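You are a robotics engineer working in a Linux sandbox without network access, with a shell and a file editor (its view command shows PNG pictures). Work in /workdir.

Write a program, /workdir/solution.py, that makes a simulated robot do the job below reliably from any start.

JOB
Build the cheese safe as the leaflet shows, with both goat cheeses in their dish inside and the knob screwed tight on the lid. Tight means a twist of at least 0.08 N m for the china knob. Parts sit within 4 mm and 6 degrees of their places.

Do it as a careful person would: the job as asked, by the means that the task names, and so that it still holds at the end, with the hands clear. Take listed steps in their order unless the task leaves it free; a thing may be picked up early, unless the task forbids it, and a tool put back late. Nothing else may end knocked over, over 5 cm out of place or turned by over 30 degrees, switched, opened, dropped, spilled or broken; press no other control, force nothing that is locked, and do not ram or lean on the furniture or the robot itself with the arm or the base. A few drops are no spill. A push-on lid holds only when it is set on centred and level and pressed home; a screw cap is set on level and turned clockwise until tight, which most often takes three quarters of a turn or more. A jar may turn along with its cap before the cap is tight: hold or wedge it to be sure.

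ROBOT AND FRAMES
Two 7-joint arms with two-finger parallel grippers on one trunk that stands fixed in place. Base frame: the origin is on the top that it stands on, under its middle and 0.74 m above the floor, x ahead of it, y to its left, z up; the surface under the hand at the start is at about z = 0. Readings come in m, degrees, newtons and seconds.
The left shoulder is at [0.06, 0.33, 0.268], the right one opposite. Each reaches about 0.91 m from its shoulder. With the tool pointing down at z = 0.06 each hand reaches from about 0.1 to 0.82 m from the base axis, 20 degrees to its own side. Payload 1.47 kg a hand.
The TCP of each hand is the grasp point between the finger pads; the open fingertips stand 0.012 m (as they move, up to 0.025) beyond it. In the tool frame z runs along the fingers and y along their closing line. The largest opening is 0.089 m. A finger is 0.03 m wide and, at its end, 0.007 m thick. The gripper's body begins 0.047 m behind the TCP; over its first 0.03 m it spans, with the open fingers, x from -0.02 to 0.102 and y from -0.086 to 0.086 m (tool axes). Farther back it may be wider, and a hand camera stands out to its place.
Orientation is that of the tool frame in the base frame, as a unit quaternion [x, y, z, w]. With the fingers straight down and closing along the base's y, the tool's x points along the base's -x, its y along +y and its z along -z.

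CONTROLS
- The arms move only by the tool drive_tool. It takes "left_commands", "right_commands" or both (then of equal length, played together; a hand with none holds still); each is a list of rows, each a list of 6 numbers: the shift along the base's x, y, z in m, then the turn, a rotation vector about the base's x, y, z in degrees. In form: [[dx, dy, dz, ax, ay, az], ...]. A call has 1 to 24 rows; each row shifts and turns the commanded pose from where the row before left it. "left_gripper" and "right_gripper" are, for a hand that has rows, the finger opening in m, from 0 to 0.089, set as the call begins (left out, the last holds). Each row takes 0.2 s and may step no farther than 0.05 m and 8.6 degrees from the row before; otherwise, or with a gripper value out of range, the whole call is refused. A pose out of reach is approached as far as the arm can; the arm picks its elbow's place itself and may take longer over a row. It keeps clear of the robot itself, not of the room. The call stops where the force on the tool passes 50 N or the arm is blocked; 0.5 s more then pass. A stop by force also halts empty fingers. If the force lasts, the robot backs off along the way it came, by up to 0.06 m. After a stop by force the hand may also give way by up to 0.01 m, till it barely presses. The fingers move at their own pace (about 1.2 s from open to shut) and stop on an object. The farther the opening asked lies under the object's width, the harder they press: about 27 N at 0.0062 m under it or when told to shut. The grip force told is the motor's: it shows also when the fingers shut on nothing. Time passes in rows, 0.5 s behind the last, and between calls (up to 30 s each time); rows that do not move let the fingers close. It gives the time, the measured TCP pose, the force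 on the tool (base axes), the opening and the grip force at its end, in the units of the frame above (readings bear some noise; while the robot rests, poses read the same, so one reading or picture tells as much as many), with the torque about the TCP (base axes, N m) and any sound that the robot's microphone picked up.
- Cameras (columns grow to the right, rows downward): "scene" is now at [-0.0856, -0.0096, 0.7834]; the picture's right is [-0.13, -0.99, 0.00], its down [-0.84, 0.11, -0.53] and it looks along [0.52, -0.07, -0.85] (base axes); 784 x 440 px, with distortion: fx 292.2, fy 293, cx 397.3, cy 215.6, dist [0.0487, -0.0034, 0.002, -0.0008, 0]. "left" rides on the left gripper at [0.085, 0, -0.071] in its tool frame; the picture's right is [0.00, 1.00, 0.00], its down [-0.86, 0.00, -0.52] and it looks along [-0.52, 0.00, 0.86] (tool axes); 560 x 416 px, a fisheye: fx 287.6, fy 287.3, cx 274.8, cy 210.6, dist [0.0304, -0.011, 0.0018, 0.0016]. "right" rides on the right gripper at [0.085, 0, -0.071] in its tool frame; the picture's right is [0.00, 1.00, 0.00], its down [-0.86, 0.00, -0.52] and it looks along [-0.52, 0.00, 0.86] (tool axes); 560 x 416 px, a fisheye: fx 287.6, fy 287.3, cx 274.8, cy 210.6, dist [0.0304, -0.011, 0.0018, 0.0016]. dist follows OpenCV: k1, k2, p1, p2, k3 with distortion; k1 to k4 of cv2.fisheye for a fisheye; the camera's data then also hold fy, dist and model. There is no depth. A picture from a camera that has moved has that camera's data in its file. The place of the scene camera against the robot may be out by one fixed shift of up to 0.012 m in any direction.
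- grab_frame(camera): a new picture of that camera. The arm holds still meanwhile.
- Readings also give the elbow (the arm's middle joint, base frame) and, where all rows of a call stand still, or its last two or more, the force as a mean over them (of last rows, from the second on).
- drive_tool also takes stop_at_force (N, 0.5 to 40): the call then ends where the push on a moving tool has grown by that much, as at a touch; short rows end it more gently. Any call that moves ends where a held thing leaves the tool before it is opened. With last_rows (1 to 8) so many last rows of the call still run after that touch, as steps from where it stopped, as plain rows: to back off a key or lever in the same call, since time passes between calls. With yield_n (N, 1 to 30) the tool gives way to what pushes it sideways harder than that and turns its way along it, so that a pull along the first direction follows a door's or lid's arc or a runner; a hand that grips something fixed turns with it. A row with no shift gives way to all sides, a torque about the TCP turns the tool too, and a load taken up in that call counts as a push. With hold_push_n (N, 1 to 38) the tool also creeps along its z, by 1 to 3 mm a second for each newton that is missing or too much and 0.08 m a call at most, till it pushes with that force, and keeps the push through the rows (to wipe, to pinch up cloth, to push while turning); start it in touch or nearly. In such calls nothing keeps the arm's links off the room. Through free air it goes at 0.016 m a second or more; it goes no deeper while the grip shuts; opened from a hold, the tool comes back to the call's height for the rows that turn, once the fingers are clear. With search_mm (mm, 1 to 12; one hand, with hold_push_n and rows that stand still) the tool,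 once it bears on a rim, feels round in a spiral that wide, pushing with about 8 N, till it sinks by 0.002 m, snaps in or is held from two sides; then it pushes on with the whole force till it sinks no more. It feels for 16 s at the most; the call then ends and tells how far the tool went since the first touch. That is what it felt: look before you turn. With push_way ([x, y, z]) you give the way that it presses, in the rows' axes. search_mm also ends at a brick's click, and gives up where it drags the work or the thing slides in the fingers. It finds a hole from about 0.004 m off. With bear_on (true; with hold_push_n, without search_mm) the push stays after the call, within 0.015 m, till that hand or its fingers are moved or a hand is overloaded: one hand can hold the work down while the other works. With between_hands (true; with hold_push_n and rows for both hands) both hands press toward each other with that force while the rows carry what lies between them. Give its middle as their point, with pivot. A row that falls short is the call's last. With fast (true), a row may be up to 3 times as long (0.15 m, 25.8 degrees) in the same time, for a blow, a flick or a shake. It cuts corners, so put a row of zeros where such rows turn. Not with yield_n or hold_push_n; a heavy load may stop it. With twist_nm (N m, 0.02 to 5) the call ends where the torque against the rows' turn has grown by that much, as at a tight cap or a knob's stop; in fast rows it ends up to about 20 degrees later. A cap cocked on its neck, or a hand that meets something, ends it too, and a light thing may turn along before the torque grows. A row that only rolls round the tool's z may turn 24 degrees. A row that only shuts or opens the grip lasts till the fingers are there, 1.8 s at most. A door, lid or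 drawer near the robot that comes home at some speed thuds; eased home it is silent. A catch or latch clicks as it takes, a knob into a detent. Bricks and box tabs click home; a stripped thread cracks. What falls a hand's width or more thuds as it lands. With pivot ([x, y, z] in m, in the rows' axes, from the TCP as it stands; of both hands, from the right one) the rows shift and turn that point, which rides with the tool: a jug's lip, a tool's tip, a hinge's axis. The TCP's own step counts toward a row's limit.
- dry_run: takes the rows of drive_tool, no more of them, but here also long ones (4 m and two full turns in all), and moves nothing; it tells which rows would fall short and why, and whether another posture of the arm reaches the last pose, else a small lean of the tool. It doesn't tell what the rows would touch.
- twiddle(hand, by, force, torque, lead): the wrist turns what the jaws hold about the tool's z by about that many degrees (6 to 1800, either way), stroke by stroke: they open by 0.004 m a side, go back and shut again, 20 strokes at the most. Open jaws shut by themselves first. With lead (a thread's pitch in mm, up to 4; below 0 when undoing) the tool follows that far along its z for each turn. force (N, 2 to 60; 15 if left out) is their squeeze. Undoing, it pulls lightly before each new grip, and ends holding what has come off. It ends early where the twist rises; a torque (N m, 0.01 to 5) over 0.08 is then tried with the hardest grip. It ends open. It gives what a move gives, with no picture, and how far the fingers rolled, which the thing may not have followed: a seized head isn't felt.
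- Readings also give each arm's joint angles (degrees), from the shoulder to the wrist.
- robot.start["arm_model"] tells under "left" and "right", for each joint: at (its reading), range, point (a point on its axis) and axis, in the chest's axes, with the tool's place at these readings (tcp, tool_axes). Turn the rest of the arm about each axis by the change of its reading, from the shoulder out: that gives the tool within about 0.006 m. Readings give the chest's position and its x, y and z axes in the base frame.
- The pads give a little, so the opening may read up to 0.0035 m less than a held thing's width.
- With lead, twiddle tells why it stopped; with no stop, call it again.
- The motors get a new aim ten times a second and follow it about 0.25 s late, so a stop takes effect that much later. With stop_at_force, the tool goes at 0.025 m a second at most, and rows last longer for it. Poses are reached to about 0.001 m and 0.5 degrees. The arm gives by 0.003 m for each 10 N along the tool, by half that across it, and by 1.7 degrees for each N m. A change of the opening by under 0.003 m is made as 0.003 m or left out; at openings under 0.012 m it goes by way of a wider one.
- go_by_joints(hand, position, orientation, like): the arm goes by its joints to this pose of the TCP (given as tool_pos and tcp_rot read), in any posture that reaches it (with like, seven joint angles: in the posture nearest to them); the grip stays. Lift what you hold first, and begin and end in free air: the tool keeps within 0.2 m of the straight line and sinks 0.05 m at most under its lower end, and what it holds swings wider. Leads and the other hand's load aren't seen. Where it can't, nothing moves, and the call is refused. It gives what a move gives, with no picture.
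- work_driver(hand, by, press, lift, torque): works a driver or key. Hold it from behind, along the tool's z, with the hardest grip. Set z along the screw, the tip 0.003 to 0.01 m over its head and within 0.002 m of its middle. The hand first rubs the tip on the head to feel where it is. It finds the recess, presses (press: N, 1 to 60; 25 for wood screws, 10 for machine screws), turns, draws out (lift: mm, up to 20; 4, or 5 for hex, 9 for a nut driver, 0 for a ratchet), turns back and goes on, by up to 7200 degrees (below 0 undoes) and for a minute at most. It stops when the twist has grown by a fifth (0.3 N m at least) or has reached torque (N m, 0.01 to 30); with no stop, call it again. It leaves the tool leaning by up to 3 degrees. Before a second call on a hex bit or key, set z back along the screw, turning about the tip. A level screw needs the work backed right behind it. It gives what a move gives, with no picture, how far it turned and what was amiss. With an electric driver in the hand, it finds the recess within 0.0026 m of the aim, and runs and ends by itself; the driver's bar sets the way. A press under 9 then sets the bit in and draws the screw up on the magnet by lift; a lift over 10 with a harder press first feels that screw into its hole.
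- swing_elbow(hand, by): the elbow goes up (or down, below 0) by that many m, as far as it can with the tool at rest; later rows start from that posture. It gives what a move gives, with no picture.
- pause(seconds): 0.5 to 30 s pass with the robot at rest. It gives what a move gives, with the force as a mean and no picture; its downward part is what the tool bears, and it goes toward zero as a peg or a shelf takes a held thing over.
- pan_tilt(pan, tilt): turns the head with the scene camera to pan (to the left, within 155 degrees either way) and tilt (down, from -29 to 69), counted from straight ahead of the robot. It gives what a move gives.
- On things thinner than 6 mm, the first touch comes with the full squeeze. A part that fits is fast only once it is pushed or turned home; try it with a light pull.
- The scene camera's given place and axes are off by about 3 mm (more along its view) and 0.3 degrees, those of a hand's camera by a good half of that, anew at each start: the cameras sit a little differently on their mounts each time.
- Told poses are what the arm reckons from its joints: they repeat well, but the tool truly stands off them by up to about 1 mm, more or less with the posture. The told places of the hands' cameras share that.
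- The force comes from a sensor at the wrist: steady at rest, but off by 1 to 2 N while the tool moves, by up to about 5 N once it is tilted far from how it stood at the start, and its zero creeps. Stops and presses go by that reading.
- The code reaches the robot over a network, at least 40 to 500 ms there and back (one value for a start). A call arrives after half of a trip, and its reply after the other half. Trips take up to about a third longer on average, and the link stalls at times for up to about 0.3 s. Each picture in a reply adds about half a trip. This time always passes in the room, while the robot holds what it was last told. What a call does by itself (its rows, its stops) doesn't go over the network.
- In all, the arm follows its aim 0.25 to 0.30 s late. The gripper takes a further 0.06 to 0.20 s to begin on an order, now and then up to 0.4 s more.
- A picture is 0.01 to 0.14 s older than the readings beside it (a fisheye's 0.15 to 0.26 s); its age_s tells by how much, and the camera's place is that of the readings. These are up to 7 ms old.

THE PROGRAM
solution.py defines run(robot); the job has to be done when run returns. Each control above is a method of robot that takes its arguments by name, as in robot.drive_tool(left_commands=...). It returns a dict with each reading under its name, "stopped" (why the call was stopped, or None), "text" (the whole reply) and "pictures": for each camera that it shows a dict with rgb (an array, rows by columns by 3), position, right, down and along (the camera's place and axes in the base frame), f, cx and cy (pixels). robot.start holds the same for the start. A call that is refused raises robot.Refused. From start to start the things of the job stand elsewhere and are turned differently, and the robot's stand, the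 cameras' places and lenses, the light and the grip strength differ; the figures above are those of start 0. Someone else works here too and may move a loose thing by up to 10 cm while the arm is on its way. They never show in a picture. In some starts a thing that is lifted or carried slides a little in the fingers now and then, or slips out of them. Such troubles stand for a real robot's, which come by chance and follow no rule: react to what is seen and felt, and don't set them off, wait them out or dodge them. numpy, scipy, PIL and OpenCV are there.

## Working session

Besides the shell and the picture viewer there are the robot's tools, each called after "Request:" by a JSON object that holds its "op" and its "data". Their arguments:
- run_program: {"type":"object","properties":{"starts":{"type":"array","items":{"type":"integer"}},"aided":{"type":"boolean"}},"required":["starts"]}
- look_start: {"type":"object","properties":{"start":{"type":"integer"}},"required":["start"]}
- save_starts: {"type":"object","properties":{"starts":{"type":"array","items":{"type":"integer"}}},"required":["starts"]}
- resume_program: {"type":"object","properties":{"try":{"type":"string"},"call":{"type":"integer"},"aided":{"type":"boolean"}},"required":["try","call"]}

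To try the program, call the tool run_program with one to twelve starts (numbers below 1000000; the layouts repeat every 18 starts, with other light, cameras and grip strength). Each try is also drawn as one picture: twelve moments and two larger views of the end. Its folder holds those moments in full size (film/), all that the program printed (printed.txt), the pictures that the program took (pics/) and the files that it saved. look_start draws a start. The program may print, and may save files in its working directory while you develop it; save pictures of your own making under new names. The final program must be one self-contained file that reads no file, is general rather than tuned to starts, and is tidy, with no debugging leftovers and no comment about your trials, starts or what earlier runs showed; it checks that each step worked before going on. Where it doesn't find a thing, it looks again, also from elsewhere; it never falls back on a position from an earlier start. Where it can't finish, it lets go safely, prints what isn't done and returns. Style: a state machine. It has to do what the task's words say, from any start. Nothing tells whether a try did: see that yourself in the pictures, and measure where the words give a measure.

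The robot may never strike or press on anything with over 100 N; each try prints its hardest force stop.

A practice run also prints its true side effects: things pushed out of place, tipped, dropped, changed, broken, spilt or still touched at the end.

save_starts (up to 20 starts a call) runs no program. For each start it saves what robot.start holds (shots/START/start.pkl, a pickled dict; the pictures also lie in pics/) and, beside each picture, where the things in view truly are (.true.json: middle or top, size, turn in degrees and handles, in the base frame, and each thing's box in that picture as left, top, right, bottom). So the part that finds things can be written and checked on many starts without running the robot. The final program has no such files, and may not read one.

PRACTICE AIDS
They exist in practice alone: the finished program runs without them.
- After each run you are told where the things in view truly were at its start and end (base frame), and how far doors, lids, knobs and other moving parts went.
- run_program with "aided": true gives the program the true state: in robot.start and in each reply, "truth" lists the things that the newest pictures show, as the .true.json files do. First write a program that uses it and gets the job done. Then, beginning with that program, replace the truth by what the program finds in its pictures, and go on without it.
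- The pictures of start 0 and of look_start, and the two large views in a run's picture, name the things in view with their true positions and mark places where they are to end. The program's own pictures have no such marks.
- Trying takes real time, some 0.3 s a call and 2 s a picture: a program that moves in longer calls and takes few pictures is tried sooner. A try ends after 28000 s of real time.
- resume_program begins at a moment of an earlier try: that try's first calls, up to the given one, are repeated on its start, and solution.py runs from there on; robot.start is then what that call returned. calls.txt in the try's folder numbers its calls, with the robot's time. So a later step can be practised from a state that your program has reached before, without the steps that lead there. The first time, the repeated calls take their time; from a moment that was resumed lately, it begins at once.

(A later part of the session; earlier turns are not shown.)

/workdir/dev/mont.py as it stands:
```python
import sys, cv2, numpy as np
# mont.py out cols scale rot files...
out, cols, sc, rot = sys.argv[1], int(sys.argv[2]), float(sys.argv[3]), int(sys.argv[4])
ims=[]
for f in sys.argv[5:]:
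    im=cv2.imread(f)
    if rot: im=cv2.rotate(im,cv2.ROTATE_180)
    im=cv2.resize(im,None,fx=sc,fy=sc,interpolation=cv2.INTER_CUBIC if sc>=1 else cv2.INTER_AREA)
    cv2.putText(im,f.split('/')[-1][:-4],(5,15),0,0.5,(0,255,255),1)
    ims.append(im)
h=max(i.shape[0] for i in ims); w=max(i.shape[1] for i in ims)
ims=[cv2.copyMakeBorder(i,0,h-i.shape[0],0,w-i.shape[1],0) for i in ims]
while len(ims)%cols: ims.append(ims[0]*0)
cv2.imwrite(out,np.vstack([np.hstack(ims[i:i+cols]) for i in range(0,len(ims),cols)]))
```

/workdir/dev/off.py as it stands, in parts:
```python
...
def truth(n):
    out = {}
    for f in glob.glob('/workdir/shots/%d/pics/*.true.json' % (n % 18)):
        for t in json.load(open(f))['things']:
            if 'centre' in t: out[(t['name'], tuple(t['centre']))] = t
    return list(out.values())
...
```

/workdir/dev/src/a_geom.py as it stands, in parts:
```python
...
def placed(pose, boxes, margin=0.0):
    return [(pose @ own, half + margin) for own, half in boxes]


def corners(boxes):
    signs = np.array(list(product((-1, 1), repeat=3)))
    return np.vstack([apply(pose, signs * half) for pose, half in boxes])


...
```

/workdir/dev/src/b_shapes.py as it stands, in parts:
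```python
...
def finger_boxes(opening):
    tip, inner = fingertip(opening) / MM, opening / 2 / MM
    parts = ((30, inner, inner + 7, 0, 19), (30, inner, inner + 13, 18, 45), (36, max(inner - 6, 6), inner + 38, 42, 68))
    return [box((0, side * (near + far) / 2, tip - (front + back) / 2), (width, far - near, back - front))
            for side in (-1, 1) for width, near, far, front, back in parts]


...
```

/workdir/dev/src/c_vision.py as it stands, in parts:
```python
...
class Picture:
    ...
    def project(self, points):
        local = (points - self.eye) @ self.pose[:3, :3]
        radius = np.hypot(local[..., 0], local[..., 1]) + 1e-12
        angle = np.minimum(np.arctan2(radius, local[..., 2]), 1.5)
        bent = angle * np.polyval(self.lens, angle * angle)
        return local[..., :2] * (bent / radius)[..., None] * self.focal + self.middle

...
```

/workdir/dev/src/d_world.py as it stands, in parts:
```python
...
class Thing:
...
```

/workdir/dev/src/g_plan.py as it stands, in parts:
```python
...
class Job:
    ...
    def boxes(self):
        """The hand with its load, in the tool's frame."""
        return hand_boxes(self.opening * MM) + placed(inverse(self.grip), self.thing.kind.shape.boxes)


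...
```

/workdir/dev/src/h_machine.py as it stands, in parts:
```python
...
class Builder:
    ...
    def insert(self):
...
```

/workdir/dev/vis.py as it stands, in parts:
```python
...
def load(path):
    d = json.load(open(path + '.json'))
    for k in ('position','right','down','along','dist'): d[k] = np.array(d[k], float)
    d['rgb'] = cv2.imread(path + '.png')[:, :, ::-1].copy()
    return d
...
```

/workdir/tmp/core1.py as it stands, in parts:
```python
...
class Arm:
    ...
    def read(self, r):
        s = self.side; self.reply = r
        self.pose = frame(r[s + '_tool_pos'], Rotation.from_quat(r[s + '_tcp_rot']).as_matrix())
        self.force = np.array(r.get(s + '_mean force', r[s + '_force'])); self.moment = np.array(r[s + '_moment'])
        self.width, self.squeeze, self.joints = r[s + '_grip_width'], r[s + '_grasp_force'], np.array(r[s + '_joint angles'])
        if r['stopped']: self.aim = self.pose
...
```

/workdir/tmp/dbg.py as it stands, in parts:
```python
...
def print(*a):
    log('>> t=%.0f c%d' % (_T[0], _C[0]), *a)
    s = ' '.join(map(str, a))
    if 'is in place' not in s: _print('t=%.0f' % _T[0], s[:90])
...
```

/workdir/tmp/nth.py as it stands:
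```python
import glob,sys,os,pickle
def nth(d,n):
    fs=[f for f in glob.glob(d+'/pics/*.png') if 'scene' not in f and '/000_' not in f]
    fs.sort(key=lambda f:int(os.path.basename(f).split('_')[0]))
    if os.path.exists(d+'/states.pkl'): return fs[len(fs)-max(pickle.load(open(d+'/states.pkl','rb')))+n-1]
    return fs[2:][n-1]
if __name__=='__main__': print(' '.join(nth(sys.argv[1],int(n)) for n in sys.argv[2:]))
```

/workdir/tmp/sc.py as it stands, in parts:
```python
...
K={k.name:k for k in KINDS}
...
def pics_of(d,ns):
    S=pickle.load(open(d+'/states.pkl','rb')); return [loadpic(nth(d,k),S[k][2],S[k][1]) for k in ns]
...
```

```bash
cd /workdir; grep -n "" runs/038_start70/log.txt | tail -42 | cut -c1-330
```

```text
281:   unreachable left 11 [550.3 -83.7  38.7 233.7   0.    0. ] hort: row 10, 11 (row 10: the arm would meet the other arm; short by 0.115 m and 10.0 degrees; no 
282:   unreachable left 11 [550.3 -83.7  38.7 293.7   0.    0. ] hort: row 10, 11 (row 10: the arm would meet the other arm; short by 0.112 m and 10.0 degrees; no 
283:   unreachable left 11 [550.3 -83.7  38.7  53.7   0.    0. ] hort: row 10, 11 (row 10: the arm would meet the other arm; short by 0.113 m and 9.0 degrees; no c
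284:   unreachable left 11 [550.3 -83.7  38.7 323.7   0.    0. ] hort: row 10, 11 (row 10: the arm would meet the other arm; short by 0.089 m and 8.0 degrees; no c
285:   unreachable left 11 [550.3 -83.7  46.7 233.7   0.    0. ] hort: row 10, 11 (row 10: the arm would meet the other arm; short by 0.113 m and 10.0 degrees; no 
286:   unreachable left 11 [550.3 -83.7  46.7 293.7   0.    0. ] hort: row 10, 11 (row 10: the arm would meet the other arm; short by 0.113 m and 10.0 degrees; no 
287:   unreachable left 11 [550.3 -83.7  46.7  53.7   0.    0. ] hort: row 10, 11 (row 10: the arm would meet the other arm; short by 0.113 m and 10.0 degrees; no 
288:   unreachable left 11 [550.3 -83.7  46.7 323.7   0.    0. ] hort: row 10, 11 (row 10: the arm would meet the other arm; short by 0.089 m and 8.0 degrees; no c
289:JOB t=1837 c1216 right knob [ 120.2 -217.    15.5] tilt 0  way 1 open 48 pen 0.0 pick [132.3  61.9  38.1 178.1  -0.  -15. ] -> place None [ 140. -130.    0.] tilt 0 put [219.7  68.   38.1 172.   -0.  -15. ]
290:   see knob #190 0.71 0.72 [ 0.5 -0.1  0.   0.   0.   0. ] tilt 0.0
291:   see knob #191 0.04 0.05 [0. 0. 0. 0. 0. 0.] tilt 0.0
292:>> t=1859 c1224 APPROACH: the knob is not where it was
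293:   grip 48.4 -> w 48.4 F 0.0
294:SURVEY t=1934 c1283 #203 board [344 204   5] t0 s62; board [ 351 -354    5] t0 s50; base [317 -66  13] t0 s48; knob [ 168 -163   15] t74 s72 placed [0, 1, 2, 3, 4, 5, 6, 7, 8, 9, 10, 11] []
295:   unreachable left 11 [505.1 -77.7  36.9 129.8  -0.   -0.5] hort: row 9, 10, 11 (row 9: the arm would meet the other arm; short by 0.043 m and 4.0 degrees; an
296:   unreachable left 11 [505.1 -77.7  40.9 129.8  -0.   -0.5] hort: row 9, 10, 11 (row 9: the arm would meet the other arm; short by 0.043 m and 4.0 degrees; an
297:   unreachable left 11 [514.5 -76.7  37.6 136.9  28.8  -2.5] hort: row 10, 11 (row 10: the arm would meet the other arm; short by 0.022 m and 2.0 degrees; anot
298:   unreachable left 11 [503.4 -77.5  32.3 129.6  -0.  -15.5] hort: row 9, 10, 11 (row 9: the arm would meet the other arm; short by 0.025 m and 3.0 degrees; no
299:   unreachable left 11 [499.8 -77.   38.1 129.1  -0.  -15.5] hort: row 9, 10, 11 (row 9: the arm would meet the other arm; short by 0.021 m and 2.0 degrees; no
300:   unreachable left 11 [508.4 -78.1  34.3 130.3  -0.  -15.5] hort: row 9, 10, 11 (row 9: the arm would meet the other arm; short by 0.03 m and 3.0 degrees; no 
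301:   unreachable left 11 [508.4 -78.1  34.3 310.3   0.   15.5] hort: row 10, 11 (row 10: the arm would meet the other arm; short by 0.053 m and 5.0 degrees; no c
302:   unreachable left 11 [500.4 -77.1  41.9 129.2  -0.  -15.5] hort: row 9, 10, 11 (row 9: the arm would meet the other arm; short by 0.02 m and 2.0 degrees; no 
303:   unreachable left 11 [504.7 -77.7  40.  129.8  -0.  -15.5] hort: row 9, 10, 11 (row 9: the arm would meet the other arm; short by 0.027 m and 3.0 degrees; no
304:   unreachable left 11 [509.1 -78.2  38.2 130.4  -0.  -15.5] hort: row 9, 10, 11 (row 9: the arm would meet the other arm; short by 0.031 m and 3.0 degrees; no
305:   unreachable left 11 [504.6 -77.6  39.1 129.7  -0.  -15.5] hort: row 9, 10, 11 (row 9: the arm would meet the other arm; short by 0.027 m and 3.0 degrees; no
306:   unreachable left 11 [509.1 -78.2  38.2 310.4   0.   15.5] hort: row 10, 11 (row 10: the arm would meet the other arm; short by 0.054 m and 5.0 degrees; no c
307:>> t=1934 c1295 CHOOSE: neither hand can get at the next part
308:SURVEY t=2050 c1351 #215 board [344 203   5] t0 s62; board [ 351 -354    5] t0 s50; base [317 -66  13] t0 s48; knob [ 169 -163   16] t74 s72 placed [0, 1, 2, 3, 4, 5, 6, 7, 8, 9, 10, 11] []
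309:   unreachable left 11 [505.1 -77.6  38.1 130.1   0.1  -0.7] hort: row 10, 11 (row 10: the arm would meet the other arm; short by 0.07 m and 7.0 degrees; anoth
310:   unreachable left 11 [505.1 -77.6  42.1 130.1   0.1  -0.7] hort: row 10, 11 (row 10: the arm would meet the other arm; short by 0.07 m and 7.0 degrees; anoth
311:   unreachable left 11 [503.3 -77.4  33.6 129.8   0.1 -15.7] hort: row 10, 11 (row 10: the arm would meet the other arm; short by 0.082 m and 8.0 degrees; no c
312:   unreachable left 11 [499.7 -76.9  39.3 129.3   0.1 -15.7] hort: row 10, 11 (row 10: the arm would meet the other arm; short by 0.074 m and 8.0 degrees; no c
313:   unreachable left 11 [508.4 -78.1  35.6 130.5   0.1 -15.7] hort: row 10, 11 (row 10: the arm would meet the other arm; short by 0.089 m and 10.0 degrees; no 
314:   unreachable left 11 [509.5 -76.   40.  132.7  29.3 -16.4] hort: row 10, 11 (row 10: the arm would meet the other arm; short by 0.03 m and 3.0 degrees; anoth
315:   unreachable left 11 [508.4 -78.1  35.6 310.5  -0.1  15.7] hort: row 10, 11 (row 10: the arm would meet the other arm; short by 0.051 m and 5.0 degrees; no c
316:   unreachable left 11 [500.4 -77.   43.2 129.4   0.1 -15.7] hort: row 10, 11 (row 10: the arm would meet the other arm; short by 0.075 m and 8.0 degrees; no c
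317:   unreachable left 11 [504.7 -77.6  41.3 130.    0.1 -15.7] hort: row 10, 11 (row 10: the arm would meet the other arm; short by 0.084 m and 8.0 degrees; no c
318:   unreachable left 11 [509.1 -78.2  39.4 130.6   0.1 -15.7] hort: row 10, 11 (row 10: the arm would meet the other arm; short by 0.089 m and 10.0 degrees; no 
319:   unreachable left 11 [504.6 -77.6  40.3 130.    0.1 -15.7] hort: row 10, 11 (row 10: the arm would meet the other arm; short by 0.084 m and 8.0 degrees; no c
320:   unreachable left 11 [509.1 -78.2  39.4 310.6  -0.1  15.7] hort: row 10, 11 (row 10: the arm would meet the other arm; short by 0.053 m and 5.0 degrees; no c
321:>> t=2070 c1370 CHOOSE: neither hand can get at the next part
322:>> t=2070 c1370 Not done: knob not in place, knob not screwed tight
```

```bash
cd /workdir; head -24 runs/038_start71/log.txt | cut -c1-420; echo; grep -n "SURVEY\|JOB\|>>" runs/038_start72/log.txt | head -16 | cut -c1-520;  tail -12 runs/038_start72/log.txt | cut -c1-300
```

```text
PLAN [('post', (2,)), ('long panel', (1,)), ('short panel', (1,)), ('cheese', (1,)), ('lid', (0,))]
CAL right True [-0.7  1.1 -0.2 -0.1  0.1  0.1] [-0.13, 0.11, 0.11]
CAL left True [-1.5 -0.1  0.1 -0.   0.   0.1] [-0.01, 0.03, 0.06]
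SURVEY t=148 c90 #18 board [390 199   5] t0 s67; board [ 389 -360    5] t0 s56; base [374 -84  13] t0 s55; lid [ 467 -360   36] t0 s66; dish [ 349 -296   18] t0 s64; long  [405 254  58] t0 s57; long  [505 254  58] t0 s50; short [350 125  58] t0 s49; short [455 125  58] t0 s48; post [275 230  68] t0 s64; post [275 170  68] t0 s61; post [275 289  68] t0 s60; post [275 110  68] t0 s60; chees [ 351 -473   27] t0 s82; che
JOB t=196 c98 right dish [ 349.1 -296.    18. ] tilt 0  way 1 open 64 pen 4.0 pick [291.1   6.7  41.6 261.1   0.    0. ] -> place 0 [374.4 -83.8  21. ] tilt 0 put [399.3  38.1  52.6 216.1   0.    0. ]
   see dish #19 0.78 0.78 [-0.  -0.1 -0.  -0.  -0.   0. ] tilt 0.0
   see dish #20 0.69 0.69 [-0.1 -0.4  0.1 -0.  -0.   0.1] tilt 0.0
   ! 213.5 stopped in row 3 (right hand): the force on the tool changed by as much as  [] [ 348.6 -296.    50.2]
>> t=214 c107 APPROACH: the hand touched something on its way to the dish
SURVEY t=297 c165 #32 board [390 199   5] t0 s67; board [ 389 -360    5] t0 s56; base [374 -84  13] t0 s55; lid [ 467 -361   36] t0 s66; dish [ 349 -296   18] t0 s64; long  [405 255  58] t0 s57; long  [505 254  58] t0 s50; short [350 125  58] t0 s49; short [455 125  58] t0 s48; post [275 230  68] t0 s64; post [275 170  68] t0 s61; post [275 290  68] t0 s60; post [275 110  68] t0 s60; chees [ 351 -473   27] t0 s82; ch
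JOB t=318 c174 right dish [ 349.1 -296.    18.1] tilt 0  way 1 open 64 pen 4.0 pick [291.1   6.7  41.7 261.1   0.    0. ] -> place 0 [374.4 -83.8  21. ] tilt 0 put [399.4  38.1  52.6 216.2   0.    0. ]
   see dish #33 0.80 0.80 [-0.2  0.1 -0.1 -0.  -0.   0. ] tilt 0.0
   see dish #34 0.67 0.67 [ 0.1 -0.4  0.  -0.  -0.   0. ] tilt 0.0
   ! 335.5 stopped in row 3 (right hand): the force on the tool changed by as much as  [] [ 349.2 -296.5   50.4]
>> t=336 c183 APPROACH: the hand touched something on its way to the dish
SURVEY t=417 c241 #46 board [389 199   5] t0 s67; board [ 389 -360    5] t0 s56; base [374 -84  13] t0 s55; lid [ 467 -361   36] t0 s66; dish [ 349 -296   18] t0 s64; long  [405 254  58] t0 s57; long  [505 254  58] t0 s50; short [350 125  58] t0 s49; short [455 125  58] t0 s48; post [275 230  68] t0 s64; post [275 170  68] t0 s61; post [275 290  68] t0 s60; post [275 109  68] t0 s60; chees [ 351 -472   27] t0 s82; ch
JOB t=440 c250 right dish [ 349.  -296.    18.1] tilt 0  way 1 open 64 pen 4.0 pick [291.    6.7  41.7 261.1   0.    0. ] -> place 0 [374.3 -83.9  21. ] tilt 0 put [399.2  38.1  52.6 216.2   0.    0. ]
   see dish #47 0.74 0.74 [-0.  -0.1 -0.1 -0.  -0.  -0. ] tilt 0.0
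   see dish #48 0.70 0.70 [ 0.2 -0.2  0.1 -0.  -0.   0.1] tilt 0.0
   ! 456.8 stopped in row 3 (right hand): the force on the tool changed by as much as  [] [ 348.8 -296.4   49.8]
>> t=457 c259 APPROACH: the hand touched something on its way to the dish
SURVEY t=542 c318 #60 board [390 199   5] t0 s67; board [ 389 -360    5] t0 s56; base [374 -84  13] t0 s55; lid [ 467 -361   36] t0 s66; dish [ 349 -296   18] t0 s64; long  [405 254  58] t0 s57; long  [505 254  58] t0 s50; short [350 125  58] t0 s49; short [455 125  58] t0 s48; post [275 230  68] t0 s64; post [275 170  68] t0 s61; post [275 289  68] t0 s60; post [275 110  68] t0 s60; chees [ 351 -473   27] t0 s82; ch
JOB t=564 c327 right dish [ 348.9 -296.1   18.1] tilt 0  way 1 open 74 pen 3.0 pick [289.9   5.3  42.7 262.5   0.    0. ] -> place 0 [374.4 -84.   21. ] tilt 0 put [393.6  37.4  53.6 216.8  -0.   -0. ]
   see dish #61 0.75 0.75 [-0.1 -0.  -0.1 -0.   0.  -0.1] tilt 0.0

6:SURVEY t=151 c93 #18 board [389 151   5] t0 s63; board [ 381 -396    5] t0 s57; base [ 351 -124   13] t0 s54; lid [ 459 -394   36] t0 s70; dish [ 316 -326   18] t0 s63; long  [504 206  58] t0 s48; long  [404 206  58] t0 s47; post [274 181  68] t0 s53; post [274 241  68] t0 s53; post [274  61  68] t0 s49; post [275 121  68] t0 s47; chees [ 268 -519   27] t0 s88; chees [ 328 -451   27] t0 s84; knob [ 227 -325   25] t0 s78; short [454  75  56] t179 s39; short [350  76  58] t0 s38 placed [] []
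7:JOB t=200 c101 right dish [ 316.1 -326.    18. ] tilt 0  way 1 open 74 pen 0.0 pick [256.2   0.9  38.6 104.4   0.    0. ] -> place 0 [ 350.9 -124.3   21. ] tilt 0 put [356.3  35.3  49.6 227.6   0.    0. ]
19:>> t=256 c138 The dish is in place.
20:JOB t=256 c140 right cheese [ 268.3 -518.8   27. ] tilt 0  way 1 open 62 pen 0.0 pick [281.1 -42.2  43.4 192.2   0.    0. ] -> place 1 [ 348.7 -153.4   29.8] tilt 0 put [338.5  31.5  63.2 171.3   0.    0. ]
27:>> t=289 c158 CARRY: stopped in row 9 (right hand): the held thing left the tool; the commanded pose is now the measured one
28:SURVEY t=368 c216 #41 board [389 151   5] t0 s63; board [ 381 -396    5] t0 s57; base [ 351 -124   13] t0 s54; lid [ 459 -394   36] t0 s70; long  [504 205  58] t0 s48; long  [404 206  58] t0 s47; post [274 181  68] t0 s53; post [274 241  68] t0 s53; post [274  61  68] t0 s49; post [275 121  68] t0 s47; chees [ 328 -451   27] t0 s84; knob [ 227 -325   25] t0 s78; short [454  75  56] t179 s39; short [350  75  57] t0 s38; chees [ 331 -496   32] t12 s64 placed [0] []
29:JOB t=413 c225 right cheese [ 327.9 -450.7   27. ] tilt 0  way 1 open 62 pen 0.0 pick [293.8 -24.2  43.4 114.2   0.    0. ] -> place 1 [ 347.9 -151.9   29.8] tilt 0 put [338.6  31.7  63.2 171.    0.    0. ]
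35:>> t=437 c239 DROP cheese 1 of 18 [ 336. -436.  116.]
36:>> t=439 c240 CARRY: practice drop
37:SURVEY t=517 c298 #57 board [389 151   5] t0 s63; board [ 381 -396    5] t0 s57; base [ 351 -124   13] t0 s54; lid [ 459 -394   36] t0 s70; long  [504 206  58] t0 s48; long  [404 206  58] t0 s47; post [274 181  68] t0 s53; post [274 241  68] t0 s53; post [274  61  68] t0 s49; post [275 121  68] t0 s47; knob [ 227 -325   25] t0 s78; short [454  76  56] t179 s39; short [349  76  57] t0 s38; chees [ 331 -497   31] t13 s64; chees [ 340 -428   27] t0 s80 placed [0] []
38:JOB t=563 c307 right cheese [ 339.7 -428.    27. ] tilt 0  way 1 open 62 pen 0.0 pick [296.4 -19.3  43.4 169.3   0.    0. ] -> place 1 [ 347.8 -151.7   29.8] tilt 0 put [338.6  31.8  63.2 170.9   0.    0. ]
50:>> t=616 c344 The cheese is in place.
51:JOB t=616 c346 right cheese [ 331.3 -497.2   31.3] tilt 13  way 1 open 62 pen 0.0 pick [322.3 -31.5  47.3 182.7   2.2 -13.1] -> place 2 [355.4 -97.6  29.6] tilt 0 put [375.8  38.2  63.  194.6   0.    0. ]
53:>> t=625 c350 APPROACH: the cheese is not where it was
54:SURVEY t=705 c409 #77 board [389 151   5] t0 s63; board [ 381 -396    5] t0 s57; base [ 351 -124   13] t0 s54; lid [ 459 -394   36] t0 s70; long  [504 206  57] t0 s48; long  [404 206  57] t0 s47; post [275 181  67] t0 s53; post [274 240  68] t0 s53; post [274  61  67] t0 s49; post [275 121  67] t0 s47; knob [ 227 -325   25] t0 s78; short [454  75  56] t179 s39; short [349  76  57] t0 s38; chees [ 332 -500   27] t0 s63 placed [0, 1] []
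55:JOB t=748 c418 right cheese [ 331.8 -499.9   27. ] tilt 0  way 1 open 62 pen 0.0 pick [320.6 -32.   43.4 182.    0.    0. ] -> place 2 [355.6 -98.   29.6] tilt 0 put [375.8  38.1  63.  194.6   0.    0. ]
JOB t=3441 c1922 right cheese [ 331.8 -499.7   27. ] tilt 0  way 1 open 62 pen 0.0 pick [320.4 -32.   43.4 182.    0.    0. ] -> place 2 [355.6 -98.   29.6] tilt 0 put [375.8  38.1  63.  194.6   0.    0. ]
   see cheese #353 0.16 0.13 [0. 0. 0. 0. 0. 0.] tilt 0.0
>> t=3448 c1926 APPROACH: the cheese is not where it was
SURVEY t=3526 c1984 #365 board [389 151   5] t0 s63; board [ 381 -396    5] t0 s57; base [ 351 -124   13] t0 s54; lid [ 459 -394   36] t0 s70; long  [504 206  57] t0 s48; long  [404 206  57] t0 s47; post [274 180  67] t0 s53; post [274 240  68] t0 s53; post [274  61  67] t0 s49; post [275 121  67] t
JOB t=3560 c1993 right cheese [ 331.6 -499.8   27. ] tilt 0  way 1 open 62 pen 0.0 pick [320.3 -32.   43.4 182.    0.    0. ] -> place 2 [355.5 -97.9  29.6] tilt 0 put [375.7  38.1  63.  194.6   0.    0. ]
   see cheese #366 0.16 0.12 [0. 0. 0. 0. 0. 0.] tilt 0.0
>> t=3567 c1997 APPROACH: the cheese is not where it was
SURVEY t=3643 c2055 #378 board [389 151   5] t0 s63; board [ 381 -396    5] t0 s57; base [ 351 -124   13] t0 s54; lid [ 459 -394   36] t0 s70; long  [504 206  57] t0 s48; long  [404 206  57] t0 s47; post [274 181  67] t0 s53; post [274 241  68] t0 s53; post [274  61  67] t0 s49; post [275 121  67] t
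JOB t=3678 c2064 right cheese [ 331.8 -499.5   27. ] tilt 0  way 1 open 62 pen 0.0 pick [320.3 -31.9  43.4 181.9   0.    0. ] -> place 2 [355.4 -97.7  29.6] tilt 0 put [375.8  38.2  63.  194.6   0.    0. ]
   see cheese #379 0.15 0.15 [0. 0. 0. 0. 0. 0.] tilt 0.0
>> t=3686 c2068 APPROACH: the cheese is not where it was
>> t=3701 c2082 TIME CAP
```

```bash
cd /workdir; python dev/mont.py tmp/m.png 3 0.9 1 $(python tmp/nth.py runs/038_start70 190 191) $(python tmp/nth.py runs/038_start71 19 20) $(python tmp/nth.py runs/038_start72 65 379); python - <<'E'
import pickle
T=pickle.load(open('/workdir/runs/038_start72/truth.pkl','rb'))
print([t for t in T[379] if 'cheese' in t['name'] and 'goat' in t['name']])
E
```

```text
[{'name': 'goat cheese', 'centre': [0.349, -0.153, 0.047], 'size': [0.044, 0.044, 0.034], 'yaw': -23.0, 'tilt': 0, 'foot_top_z': [0.03, 0.064]}, {'name': 'goat cheese', 'centre': [0.332, -0.498, 0.031], 'size': [0.044, 0.044, 0.034], 'yaw': 14.0, 'tilt': 101, 'foot_top_z': [0.003, 0.059]}]
```

View /workdir/tmp/m.png

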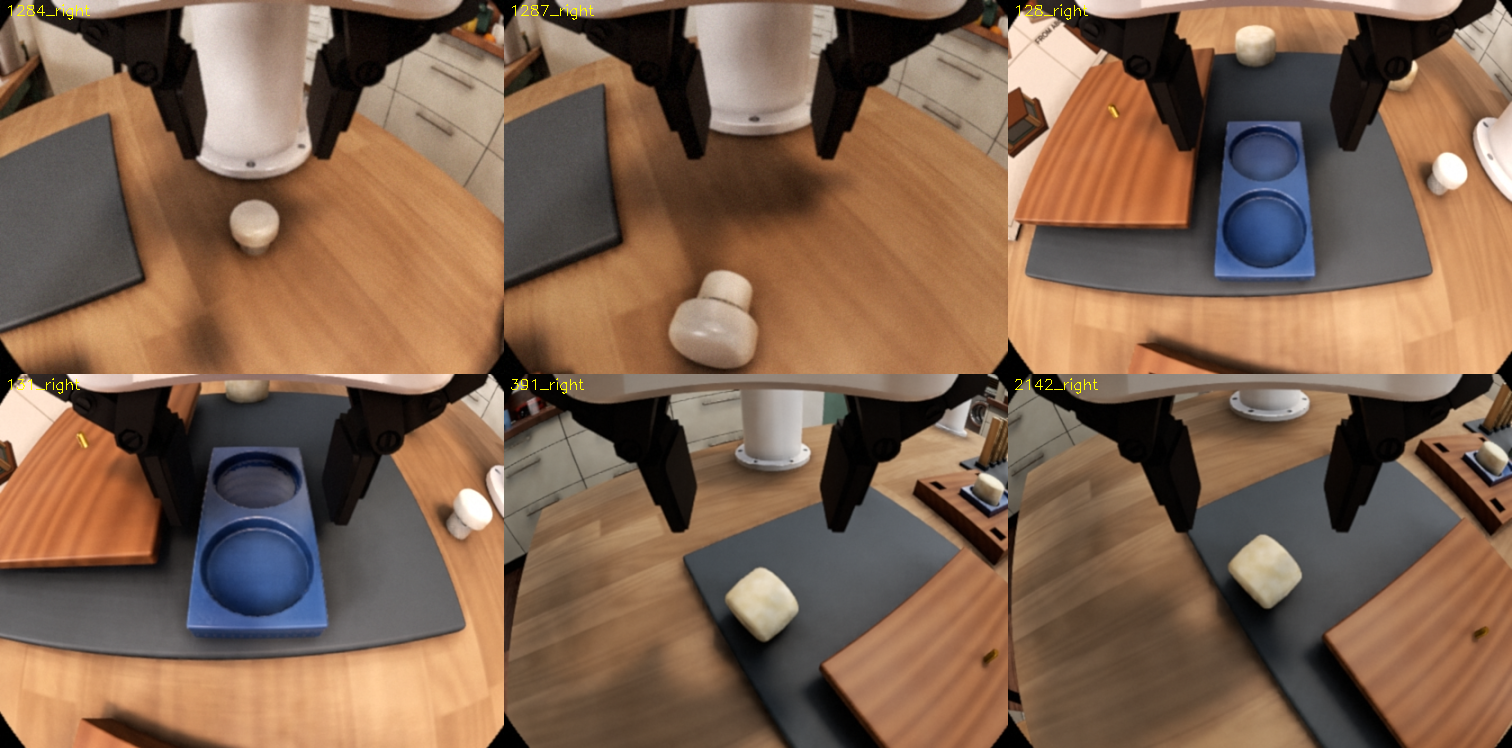

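```bash
cd /workdir; sed -n 24,50p runs/038_start71/log.txt | grep -v SURVEY | cut -c1-260; grep -n "^13[0-9]\|^ *13[0-9]" runs/038_start71/calls.txt | head -5 | cut -c1-300; python - <<'E'
import cv2,sys
sys.path.insert(0,'tmp')
exec(open('tmp/sc.py').read())
d='runs/038_start71'; S=pickle.load(open(d+'/states.pkl','rb'))
p=pics_of(d,[20])[0]; print(p.tool[:3,3]*1000,S[20][2])
im=np.clip(p.rgb[:,:,::-1],0,255); im=(255*(im/255)**0.5).astype(np.uint8); k=3
im=cv2.resize(im,None,fx=k,fy=k,interpolation=cv2.INTER_CUBIC)
def draw(boxes,c):
    for b in boxes:
        cs=corners([b])
        for i in range(8):
            for j in (1,2,4):
                if not i&j:
                    q=p.project(np.linspace(cs[i],cs[i|j],12)); cv2.polylines(im,[np.round((q+.5)*k-.5).astype(np.int32)],False,c,1,cv2.LINE_AA)
draw(placed(p.tool,finger_boxes(S[20][2])),(0,255,0))
for a,q,pl in S[20][3]:
    if a in('lid','dish'): draw(Thing(K[a],q).boxes()[:1],(0,255,255))
cv2.imwrite('tmp/m.png',cv2.rotate(im,cv2.ROTATE_180)[:800,200:1500])
E
```

```text
   see dish #61 0.75 0.75 [-0.1 -0.  -0.1 -0.   0.  -0.1] tilt 0.0
   see dish #62 0.63 0.63 [ 0.1 -0.2 -0.  -0.  -0.   0.1] tilt 0.0
   ! 581.4 stopped in row 4 (right hand): the force on the tool changed by as much as  [] [ 348.1 -303.1   47.6]
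>> t=581 c336 APPROACH: the hand touched something on its way to the dish
   grip 74.0 -> w 74.0 F 0.7
JOB t=687 c403 right dish [ 349. -296.   18.] tilt 0  way 1 open 74 pen 3.0 pick [292.1   8.1  42.6 259.8   0.    0. ] -> place 0 [374.3 -83.8  21. ] tilt 0 put [404.9  38.7  53.6 215.6  -0.   -0. ]
   see dish #75 0.80 0.80 [-0.  -0.2 -0.  -0.  -0.  -0. ] tilt 0.0
   see dish #76 0.70 0.70 [-0.  -0.2  0.1 -0.  -0.   0. ] tilt 0.0
   ! 703.9 stopped in row 4 (right hand): the force on the tool changed by as much as  [] [ 348.  -289.8   47.8]
>> t=704 c412 APPROACH: the hand touched something on its way to the dish
JOB t=807 c479 right dish [ 349.2 -296.    18.1] tilt 0  way 1 open 65 pen 2.0 pick [291.2   6.7  38.7 261.1   0.    0. ] -> place 0 [374.4 -83.9  21. ] tilt 0 put [399.2  38.   49.6 216.2  -0.   -0. ]
   see dish #89 0.74 0.74 [-0.2 -0.1 -0.1 -0.  -0.  -0. ] tilt 0.0
   see dish #90 0.67 0.68 [ 0.  -0.6  0.1  0.  -0.   0. ] tilt 0.0
   see dish #91 0.58 0.58 [ 0.1  0.1  0.1 -0.  -0.   0. ] tilt 0.0
   grip 50.0 -> w 56.0 F 16.6
   load #92 0.71 [ 0.1  0.8  0.2 -0.  -0.1 -0.1] w 56.0 F 16.6
   load #93 0.66 [ 0.  -0.1 -0.2  0.1 -0.2  0. ] w 56.0 F 16.9
   load #94 0.69 [ 0.  -0.   0.   0.1 -0.  -0. ] w 56.0 F 16.1
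   see base #94 0.43 0.43 [-0.8  0.   0.3  0.   0.  -0.1] tilt 0.0
   feel r0 touch [-0.2 -0.4  2.  -0.3 -0.1  0.3] tool [-0.2  0.5] F [ 2.  -1.5 -0.3] lim -0.6 t 851.5
   see base #95 0.54 0.54 [-0.1  0.2  0.2  0.  -0.  -0. ] tilt 0.0
   see dish #95 0.74 0.74 [-0.5 -0.3 -0.2  0.  -0.   0.1] tilt 0.0
>> t=856 c512 The dish is in place.
JOB t=856 c514 right cheese [ 350.8 -472.6   27. ] tilt 0  way 1 open 62 pen 0.0 pick [323.9 -26.1  43.4 176.1   0.    0. ] -> place 1 [ 365.3 -110.9   30.3] tilt 0 put [375.8  35.7  63.7 188.5   0.   -0. ]
   see cheese #96 0.91 0.91 [-0.2  0.5  0.  -0.   0.  -0. ] tilt 0.0
130:130 242.8 s grab_frame
131:131 243.2 s dry_run
132:132 246.0 s drive_tool
133:133 247.4 s drive_tool
134:134 247.7 s grab_frame
[ 348.07 -295.73   53.46] 0.064
```

View /workdir/tmp/m.png

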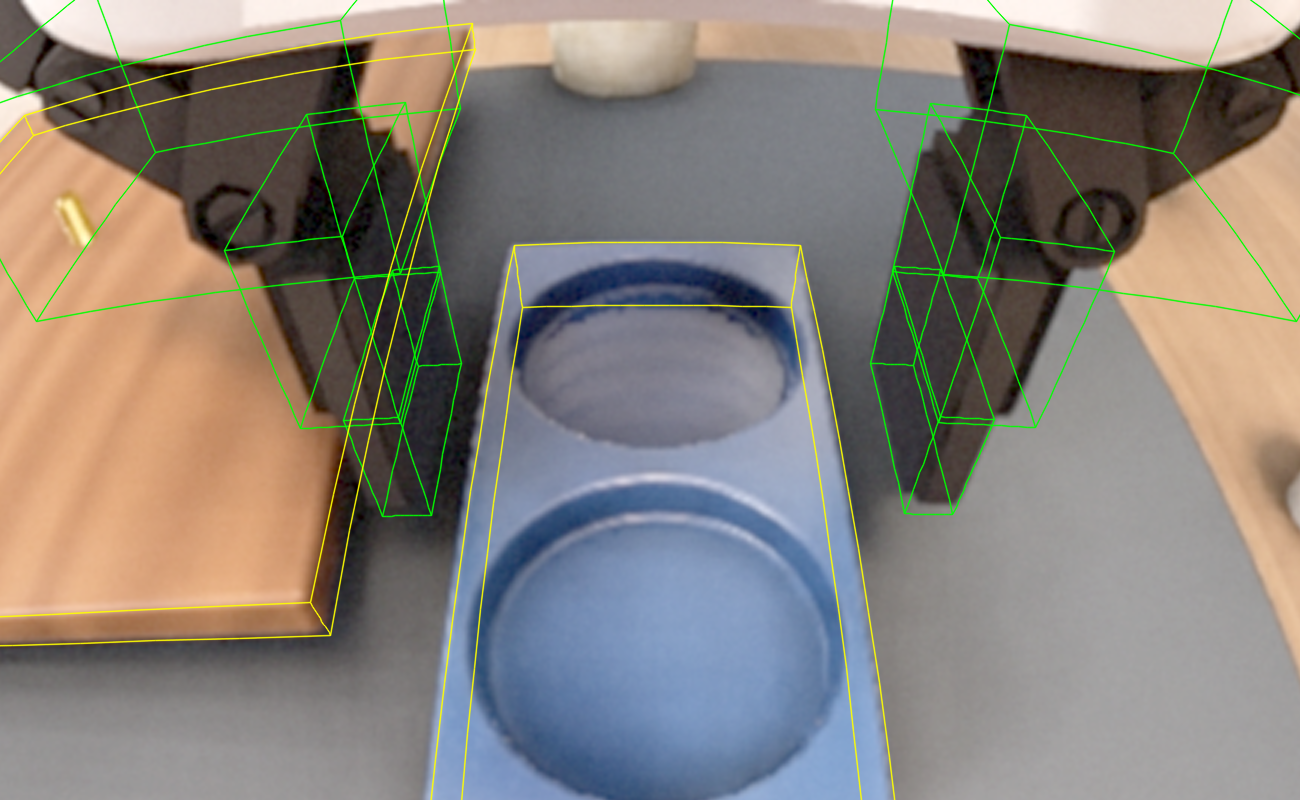

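```bash
cd /workdir
cat dev/offdrop.py; cat dev/offplan.py; cat tmp/dr.sh; sed -n 1,200p dev/drops.py | cut -c1-220
```

```text
# offline planner coverage on modelled drops: offdrop.py part kinds [index...]
src=open('dev/offplan.py').read(); exec(src[:src.index('for n in list(range(18))')])
K={k.name:k for k in KINDS}
D=pickle.load(open('tmp/drops%s.pkl'%sys.argv[1],'rb')); only=[int(a) for a in sys.argv[3:]]
def scene(i):
    n,things,k,P,fix=D[i]; w0=world_of(n); w=World(); w.things=[Thing(K[a],p,pl) for a,p,pl in things]; w.leaflet,w.far_side=w0.leaflet,w0.far_side
    for t in w0.things:
        if t.kind.holder and not any(o.kind is t.kind and np.linalg.norm(o.middle()-t.middle())<.002 for o in w.things): w.note_holder(t)
    t=Thing(K[k],P); w.things.append(t); w.assign(t)
    return n,w,t
def describe(t):
    s=np.degrees(np.arccos(min(1,abs(t.pose[2,1])))) if t.kind in PANELS else tilt(t.pose)
    return '%s s%d z%d-%d %s'%(t.kind.name[:5],s,t.heights().min()*1000,t.heights().max()*1000,(t.middle()[:2]*1000).round().astype(int))
if __name__=='__main__':
  ok=tot=0
  for i in range(len(D)):
    if not any(s in D[i][2] for s in sys.argv[2].split(',')) or (only and i not in only): continue
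    n,w,t=scene(i)
    if t.place is not None or (abs(t.pose[2,2])>.9995 and t.heights().min()<.012 and not only): continue
    b=Builder.__new__(Builder); b.arms=[OffArm('right'),OffArm('left')]; b.world=w; b.tight=False; b.jobs_begun=b.troubles=0; out=[]; t0=time.time(); d=describe(t); tot+=1
    while t.place is None and len(out)<8:
        try: b.choose()
        except Trouble as e: out.append('FAIL'); break
        j=b.job; th=j.thing; lean=180-tilt(j.way[0])
        if j.deed is State.DRAG:
            th.pose=j.way[-1]@inverse(j.way[0])@footprint(th)@shift(0,.0475,.003)@LYING; out.append('drag%d%s'%(len(j.way),'p%d'%j.penalty))
        elif j.deed is State.ERECT:
            h=(j.way[-1]-j.way[0])[2,3]; own=next(o for o,tall,_ in sides(th) if abs(tall-h)<.001); th.pose=frame((*j.way[-1][:2,3],0),(j.way[-1]@DOWN)[:3,:3])@inverse(own); out.append('erect%d'%(h*1000))
        else:
            th.pose=j.goal; w.assign(th)
            if th is t: out.append(('pinch%d'%lean if len(j.way)>1 else 'grip%d'%lean)+('*' if j.place is None else ''))
    ok+=t.place is not None
    print(i,'L%d'%n,d,' '.join(out),'%.0fs'%(time.time()-t0),flush=True)
  print('ok',ok,'of',tot)
exec(open('dev/off.py').read())
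# offline planning over the true layouts
def world_of(n):
    w=World()
    for t in truth(n):
        k=NAMES.get(t['name']) or (BOARD if 'board' in t['name'] else None)
        if k is None: continue
        R=turn(z=t['yaw']+(90 if k is BOARD else 0))
        if t['tilt']: R=turn(z={1:176,5:-91,8:-88,13:179,10:0}.get(n%18, -90 if t['tilt']>90 else 177))@turn(y=t['tilt'])
        c=np.array(t['centre']); 
        if k is BOARD: c[2]=.005
        if any(np.linalg.norm(o.middle()-c)<.01 for o in w.all(k)): continue
        w.things.append(Thing(k,frame(c-Thing(k,R).middle())@R))
    if len(w.all(BOARD))<2:
        L=w.all(LID)[0].pose
        if not any(b.pose[1,3]<-.1 for b in w.all(BOARD)): w.things.append(Thing(BOARD,shift(L[0,3]-.078,L[1,3])))
    if len(w.all(BOARD))<2:
        P=np.mean([t.middle() for t in w.all(POST)],0); w.things.append(Thing(BOARD,shift(P[0]+.115,P[1])))
    w.fence(); return w
class OffArm(Arm):
    def __init__(s,side): s.side=side; s.shoulder=SHOULDERS[side]; s.outward=np.sign(s.shoulder[1]); s.aim=s.unpolar(.42,68*s.outward,.35); s.parked=True; s.beyond=[]
    def reaches(s,p): return True
for n in list(range(18))[int(sys.argv[1])::2]:
    b=Builder.__new__(Builder); b.arms=[OffArm('right'),OffArm('left')]; b.world=world_of(n); b.tight=False; b.jobs_begun=b.troubles=0; out=[]; t0=time.time()
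    while b.world.open_places():
        try: b.choose()
        except Trouble as e: out.append('FAIL %s'%e); break
        j=b.job; a=j.arm.polar(j.thing.pose@j.grip); c=j.arm.polar(j.goal@j.grip)
        la,lc=np.hypot(*a[4:]),np.hypot(*c[4:])
        out.append(j.thing.kind.name[0].upper()+j.arm.side[0]+('(%d,%d,y%d)'%(la,lc,a[3]) if la+lc>1 else '')+('*' if j.place is None else ''))
        j.thing.pose=j.goal; b.world.assign(j.thing)
        if len(out)>18: break
    print(n,' '.join(out),'%.0fs'%(time.time()-t0),flush=True)
export OMP_NUM_THREADS=1
(timeout 1500 python dev/offdrop.py 0 "$@" > tmp/o0.txt 2>&1 & timeout 1500 python dev/offdrop.py 1 "$@" > tmp/o1.txt 2>&1; wait)
# own rough MuJoCo model: where do dropped parts come to rest?  usage: drops.py part(0/1)
src=open('dev/offplan.py').read(); exec(src[:src.index('for n in list(range(18))')])
import mujoco
def fixtures(w):
    out=[]
    for t in w.things:
        P=frame(t.pose[:3,3]*(1,1,0),t.pose[:3,:3])
        if t.kind in PANELS: out+=placed(P,[box((0,y,20),(60,4,20)) for y in (-5.5,5.5)])
        if t.kind is POST: out+=placed(P,[box((x,y,15.5),(28 if y else 3.4,28 if x else 3.4,11)) for x,y in ((-12.3,0),(12.3,0),(0,-12.3),(0,12.3))])
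        if t.kind is LID: out+=placed(P,[box((x,0,16),(14,90,12)) for x in (-50,50)])
    return out
def geom(pose,half,extra=''):
    q=Rotation.from_matrix(pose[:3,:3]).as_quat()
    return '<geom type="box" pos="%f %f %f" quat="%f %f %f %f" size="%f %f %f" %s/>'%(*pose[:3,3],q[3],*q[:3],*half,extra)
def solids(t):
    if t.kind is CHEESE: return '<geom type="cylinder" pos="%f %f %f" size="0.022 0.017"/>'%tuple(t.middle())
    return ''.join(geom(*b) for b in t.boxes())
def drop(w,fix,thing,pose,vel,rng):
    q=Rotation.from_matrix(pose[:3,:3]).as_quat(); k=thing.kind
    own={CHEESE:'<geom type="cylinder" pos="0 0 .017" size="0.022 0.017"/>',KNOB:'<geom type="cylinder" pos="0 0 .0235" size="0.015 0.0075"/><geom type="cylinder" pos="0 0 .008" size="0.0097 0.008"/>'}.get(k) or ''.join(
    xml='<mujoco><option timestep="0.001" cone="elliptic" impratio="10"/><default><geom friction="0.5 0.005 0.0005" condim="6" solref="0.006 1" density="500"/></default><worldbody><geom type="plane" size="2 2 .1"/>'+''.j
    m=mujoco.MjModel.from_xml_string(xml); d=mujoco.MjData(m); d.qvel[:3]=vel+rng.normal(0,.01,3); d.qvel[3:]=rng.normal(0,.25,3)
    mujoco.mj_step(m,d,2500)
    return frame(d.qpos[:3].copy(),Rotation.from_quat(np.r_[d.qpos[4:7],d.qpos[3]]).as_matrix())
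if __name__=='__main__':
  part=int(sys.argv[1]); rng=np.random.default_rng(part); out=[]
  for n in list(range(18))[part::2]:
    b=Builder.__new__(Builder); b.arms=[OffArm('right'),OffArm('left')]; b.world=w=world_of(n); b.tight=False; b.jobs_begun=b.troubles=0; fix=fixtures(w)
    while w.open_places() and b.jobs_begun<18:
        b.choose(); j=b.job; obs=b.world.obstacles(j.thing); pick=j.thing.pose@j.grip; top=cleared(pick,j.boxes(),obs+HOLDERS)
        path=[pick,top]+route(j.arm,top,b.tool_at(j.depth+25),j.boxes(),obs)+[b.tool_at(j.depth+20)]; rows=[]; P=pick
        for k,(s,e) in enumerate(zip(path,path[1:])):
            dist,ang=apart(s,e); c=int(np.ceil(max(dist/(0.01 if k==0 else .025),ang/8.4)-1e-3)); rows+=[difference(s,e)/max(c,1)]*c
        for _ in range(4 if j.thing.kind in PANELS else 2):
            k=int(len(rows)*rng.random()**1.3); P=pick
            for r in rows[:k]: P=moved(P,r)
            rest=drop(w,fix,j.thing,P@inverse(j.grip),rows[k][:3]/0.2,rng)
            out.append((n,[(t.kind.name,t.pose,t.place) for t in w.things if t is not j.thing],j.thing.kind.name,rest,fix))
        w.note_holder(j.thing); j.thing.pose=j.goal; w.assign(j.thing)
  pickle.dump(out,open('tmp/drops%d.pkl'%part,'wb'))
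```

```bash
cd /workdir; grep -n "" runs/038_start73/log.txt | grep -v unreachable | tail -14 | cut -c1-300; grep -h "JOB.*post\|>> .*post\|CARRY" runs/038_start73/log.txt runs/038_start70/log.txt| cut -c1-250; python dev/mont.py tmp/m.png 3 0.9 1 $(python tmp/nth.py runs/038_start70 204 210 212 ) $(ls runs/038_start71/pics/*left.png | tail -10 | head -3)
```

```text
308:   see lid #209 0.52 0.70 [-1.1  1.  -0.2  0.   0.   0.1] tilt 0.0
309:>> t=2024 c1304 The lid is in place.
311:JOB t=2037 c1312 left knob [  73.6 -162.7   15.5] tilt 0  way 1 open 48 pen 0.0 pick [492.9 -88.4  38.7 208.4   0.    0. ] -> place 12 [356.8 -43.5 137.1] tilt 0 put [477.1 -51.5 175.8 193.9   0.    0. ]
312:   see knob #210 0.77 0.77 [ 0.  -1.4 -0.1  0.  -0.   0. ] tilt 0.0
313:   see knob #211 0.46 0.45 [-0.4  0.1 -0.2  0.   0.   0. ] tilt 0.0
314:   see knob #212 0.47 0.47 [-0.4  0.7 -0.2  0.  -0.   0. ] tilt 0.0
315:   grip 24.0 -> w 29.5 F 18.5
316:   ! 2070.9 stopped in row 7 (left hand): the held thing left the tool; the commanded p [] [  73.  -163.9   94.3]
317:>> t=2071 c1328 GRASP: stopped in row 7 (left hand): the held thing left the tool; the commanded pose is now the measured one
318:SURVEY t=2150 c1387 #224 board [342 248   5] t0 s64; board [ 340 -309    5] t0 s52; base [359 -45  13] t0 s64; knob [  21 -234   16] t71 s74 placed [0, 1, 2, 3, 4, 5, 6, 7, 8, 9, 10, 11] []
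362:>> t=2184 c1436 CHOOSE: neither hand can get at the next part
363:SURVEY t=2298 c1492 #236 board [342 248   5] t0 s64; board [ 340 -310    5] t0 s52; base [359 -45  13] t0 s64; knob [  21 -233   15] t71 s74 placed [0, 1, 2, 3, 4, 5, 6, 7, 8, 9, 10, 11] []
402:>> t=2326 c1537 CHOOSE: neither hand can get at the next part
403:>> t=2326 c1537 Not done: knob not in place, knob not screwed tight
JOB t=360 c222 left post [231.  154.8  67.5] tilt 0  way 1 open 38 pen 0.0 pick [244.8 -45.7 111.  228.3   0.    0. ] -> place 4 [291.   21.4   6.1] tilt 0 put [385.5 -53.2 107.1 135.2   0.    0. ]
>> t=390 c239 DROP post 1 of 23 [240. 154. 203.]
>> t=392 c240 CARRY: practice drop
JOB t=464 c300 right post [191.2  66.2  10. ] tilt 90  way 1 open 38 pen 1.0 pick [383.3  73.9  31.  154.    0.    0. ] -> place None [140.  20.  10.] tilt 90 put [267.3  72.6  31.  197.4   0.    0. ]
>> t=538 c330 The post is set down.
JOB t=538 c332 right post [138.1 -37.3  10. ] tilt 90  way 1 open 38 pen 1.0 pick [336.8  76.6  31.7 193.6  -0.  -30. ] -> place None [140.  20.   0.] tilt 0 put [343.5  74.7  92.4 225.3   0.   60. ]
>> t=591 c364 The post is set down.
JOB t=610 c372 left post [138.9  19.4  57.5] tilt 0  way 1 open 38 pen 0.0 pick [320.5 -75.7 100.9 194.6   0.    0. ] -> place 4 [291.7  20.3   6.1] tilt 0 put [386.8 -53.2 107.1 225.4   0.    0. ]
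>> t=702 c441 The post is in place.
JOB t=702 c443 left post [229.  214.7  67.5] tilt 0  way 1 open 38 pen 0.0 pick [204.6 -34.3 111.  214.4   0.    0. ] -> place 3 [441.   -0.6   6.3] tilt 0 put [504.4 -41.  107.3 123.3   0.    0. ]
>> t=763 c487 The post is in place.
JOB t=763 c489 left post [226.8 274.6  67.5] tilt 0  way 1 open 38 pen 0.0 pick [178.9 -18.  110.5 199.    0.  -15. ] -> place 5 [276.8 -89.6   5.5] tilt 0 put [474.2 -62.3 106.1 234.6   0.  -15. ]
>> t=853 c557 The post is in place.
JOB t=853 c559 left post [224.5 334.1  67.5] tilt 0  way 1 open 38 pen 0.0 pick [167.9   1.4 110.5 180.   -0.  -15. ] -> place 6 [ 426.6 -110.4    5.7] tilt 0 put [570.6 -50.5 106.3  42.8  -0.  -15. ]
>> t=878 c575 CARRY: stopped in row 7 (left hand): the held thing left the tool; the commanded pose is now the measured one
JOB t=994 c641 left post [225.8 420.7  10. ] tilt 90  way 1 open 38 pen 1.0 pick [223.3  24.5  31.  158.2   0.    0. ] -> place None [170.  20.  10.] tilt 90 put [419.7 -74.8  31.  164.8   0.    0. ]
>> t=1047 c673 The post is set down.
JOB t=1067 c681 right post [169.8 -38.7  10. ] tilt 90  way 1 open 38 pen 1.0 pick [344.1  71.4  31.7 198.9  -0.  -30. ] -> place None [ 170. -100.    0.] tilt 0 put [243.3  60.2  92.4 239.8  -0.   60. ]
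>> t=1126 c715 The post is set down.
JOB t=1126 c717 right post [ 169.  -100.7   57.5] tilt 0  way 1 open 38 pen 0.0 pick [253.9  64.6 101.  235.    0.    0. ] -> place 6 [ 425.7 -109.1    5.7] tilt 0 put [427.3  31.1 106.7 141.2   0.    0. ]
>> t=1186 c760 The post is in place.
>> t=1299 c838 CARRY: practice drop
>> t=1692 c1090 CARRY: practice drop
>> t=310 c191 CARRY: practice drop
JOB t=492 c304 left post [231.5 111.6  67.5] tilt 0  way 1 open 38 pen 0.0 pick [277.7 -51.9 111.  232.7   0.    0. ] -> place 5 [263.8   9.8   6. ] tilt 0 put [379.5 -57.5 107.  146.5   0.    0. ]
>> t=561 c350 The post is in place.
JOB t=561 c352 left post [230.6 171.6  67.5] tilt 0  way 1 open 38 pen 0.0 pick [232.8 -42.9 111.  221.2   0.    0. ] -> place 4 [373.6   7.3   5.7] tilt 0 put [450.  -45.8 106.7 134.9   0.    0. ]
>> t=584 c366 DROP post 1 of 21 [237. 170. 202.]
>> t=586 c367 CARRY: practice drop
JOB t=701 c433 left post [178.2 228.2  23.4] tilt 97  way 1 open 38 pen 1.0 pick [124.4 -47.5  38.6 199.9 -27.8  -6. ] -> place None [320. 410.  10.] tilt 90 put [186.   10.9  32.1 199.1   0.  -15. ]
>> t=760 c466 The post is set down.
JOB t=760 c468 left post [270.1 380.8  10. ] tilt 90  way 1 open 38 pen 1.0 pick [249.8  15.9  31.7 194.2  -0.  -30. ] -> place None [440. 410.   0.] tilt 0 put [372.5  14.1  92.4 135.9   0.   60. ]
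>> t=804 c499 The post is set down.
JOB t=804 c501 left post [437.1 410.   57.5] tilt 0  way 1 open 38 pen 0.0 pick [385.5  12.  101.  138.    0.    0. ] -> place 6 [ 261.1 -140.2    5.7] tilt 0 put [511.4 -66.8 106.7 155.9   0.    0. ]
>> t=867 c545 The post is in place.
JOB t=867 c547 left post [227.1 291.   67.5] tilt 0  way 1 open 38 pen 0.0 pick [174.9 -12.9 110.5 194.2  -0.  -15. ] -> place 4 [373.5   7.9   5.4] tilt 0 put [451.9 -46.1 105.9 135.2   0.  -15. ]
>> t=933 c593 The post is in place.
JOB t=948 c600 right post [228.5 231.   67.5] tilt 0  way 1 open 38 pen 0.0 pick [585.8  73.3 111.  108.    0.    0. ] -> place 3 [ 370.6 -142.8    5.6] tilt 0 put [362.7  31.1 106.6 238.1   0.    0. ]
>> t=1020 c646 The post is in place.
>> t=1136 c726 CARRY: practice drop
>> t=1520 c994 CARRY: practice drop
```

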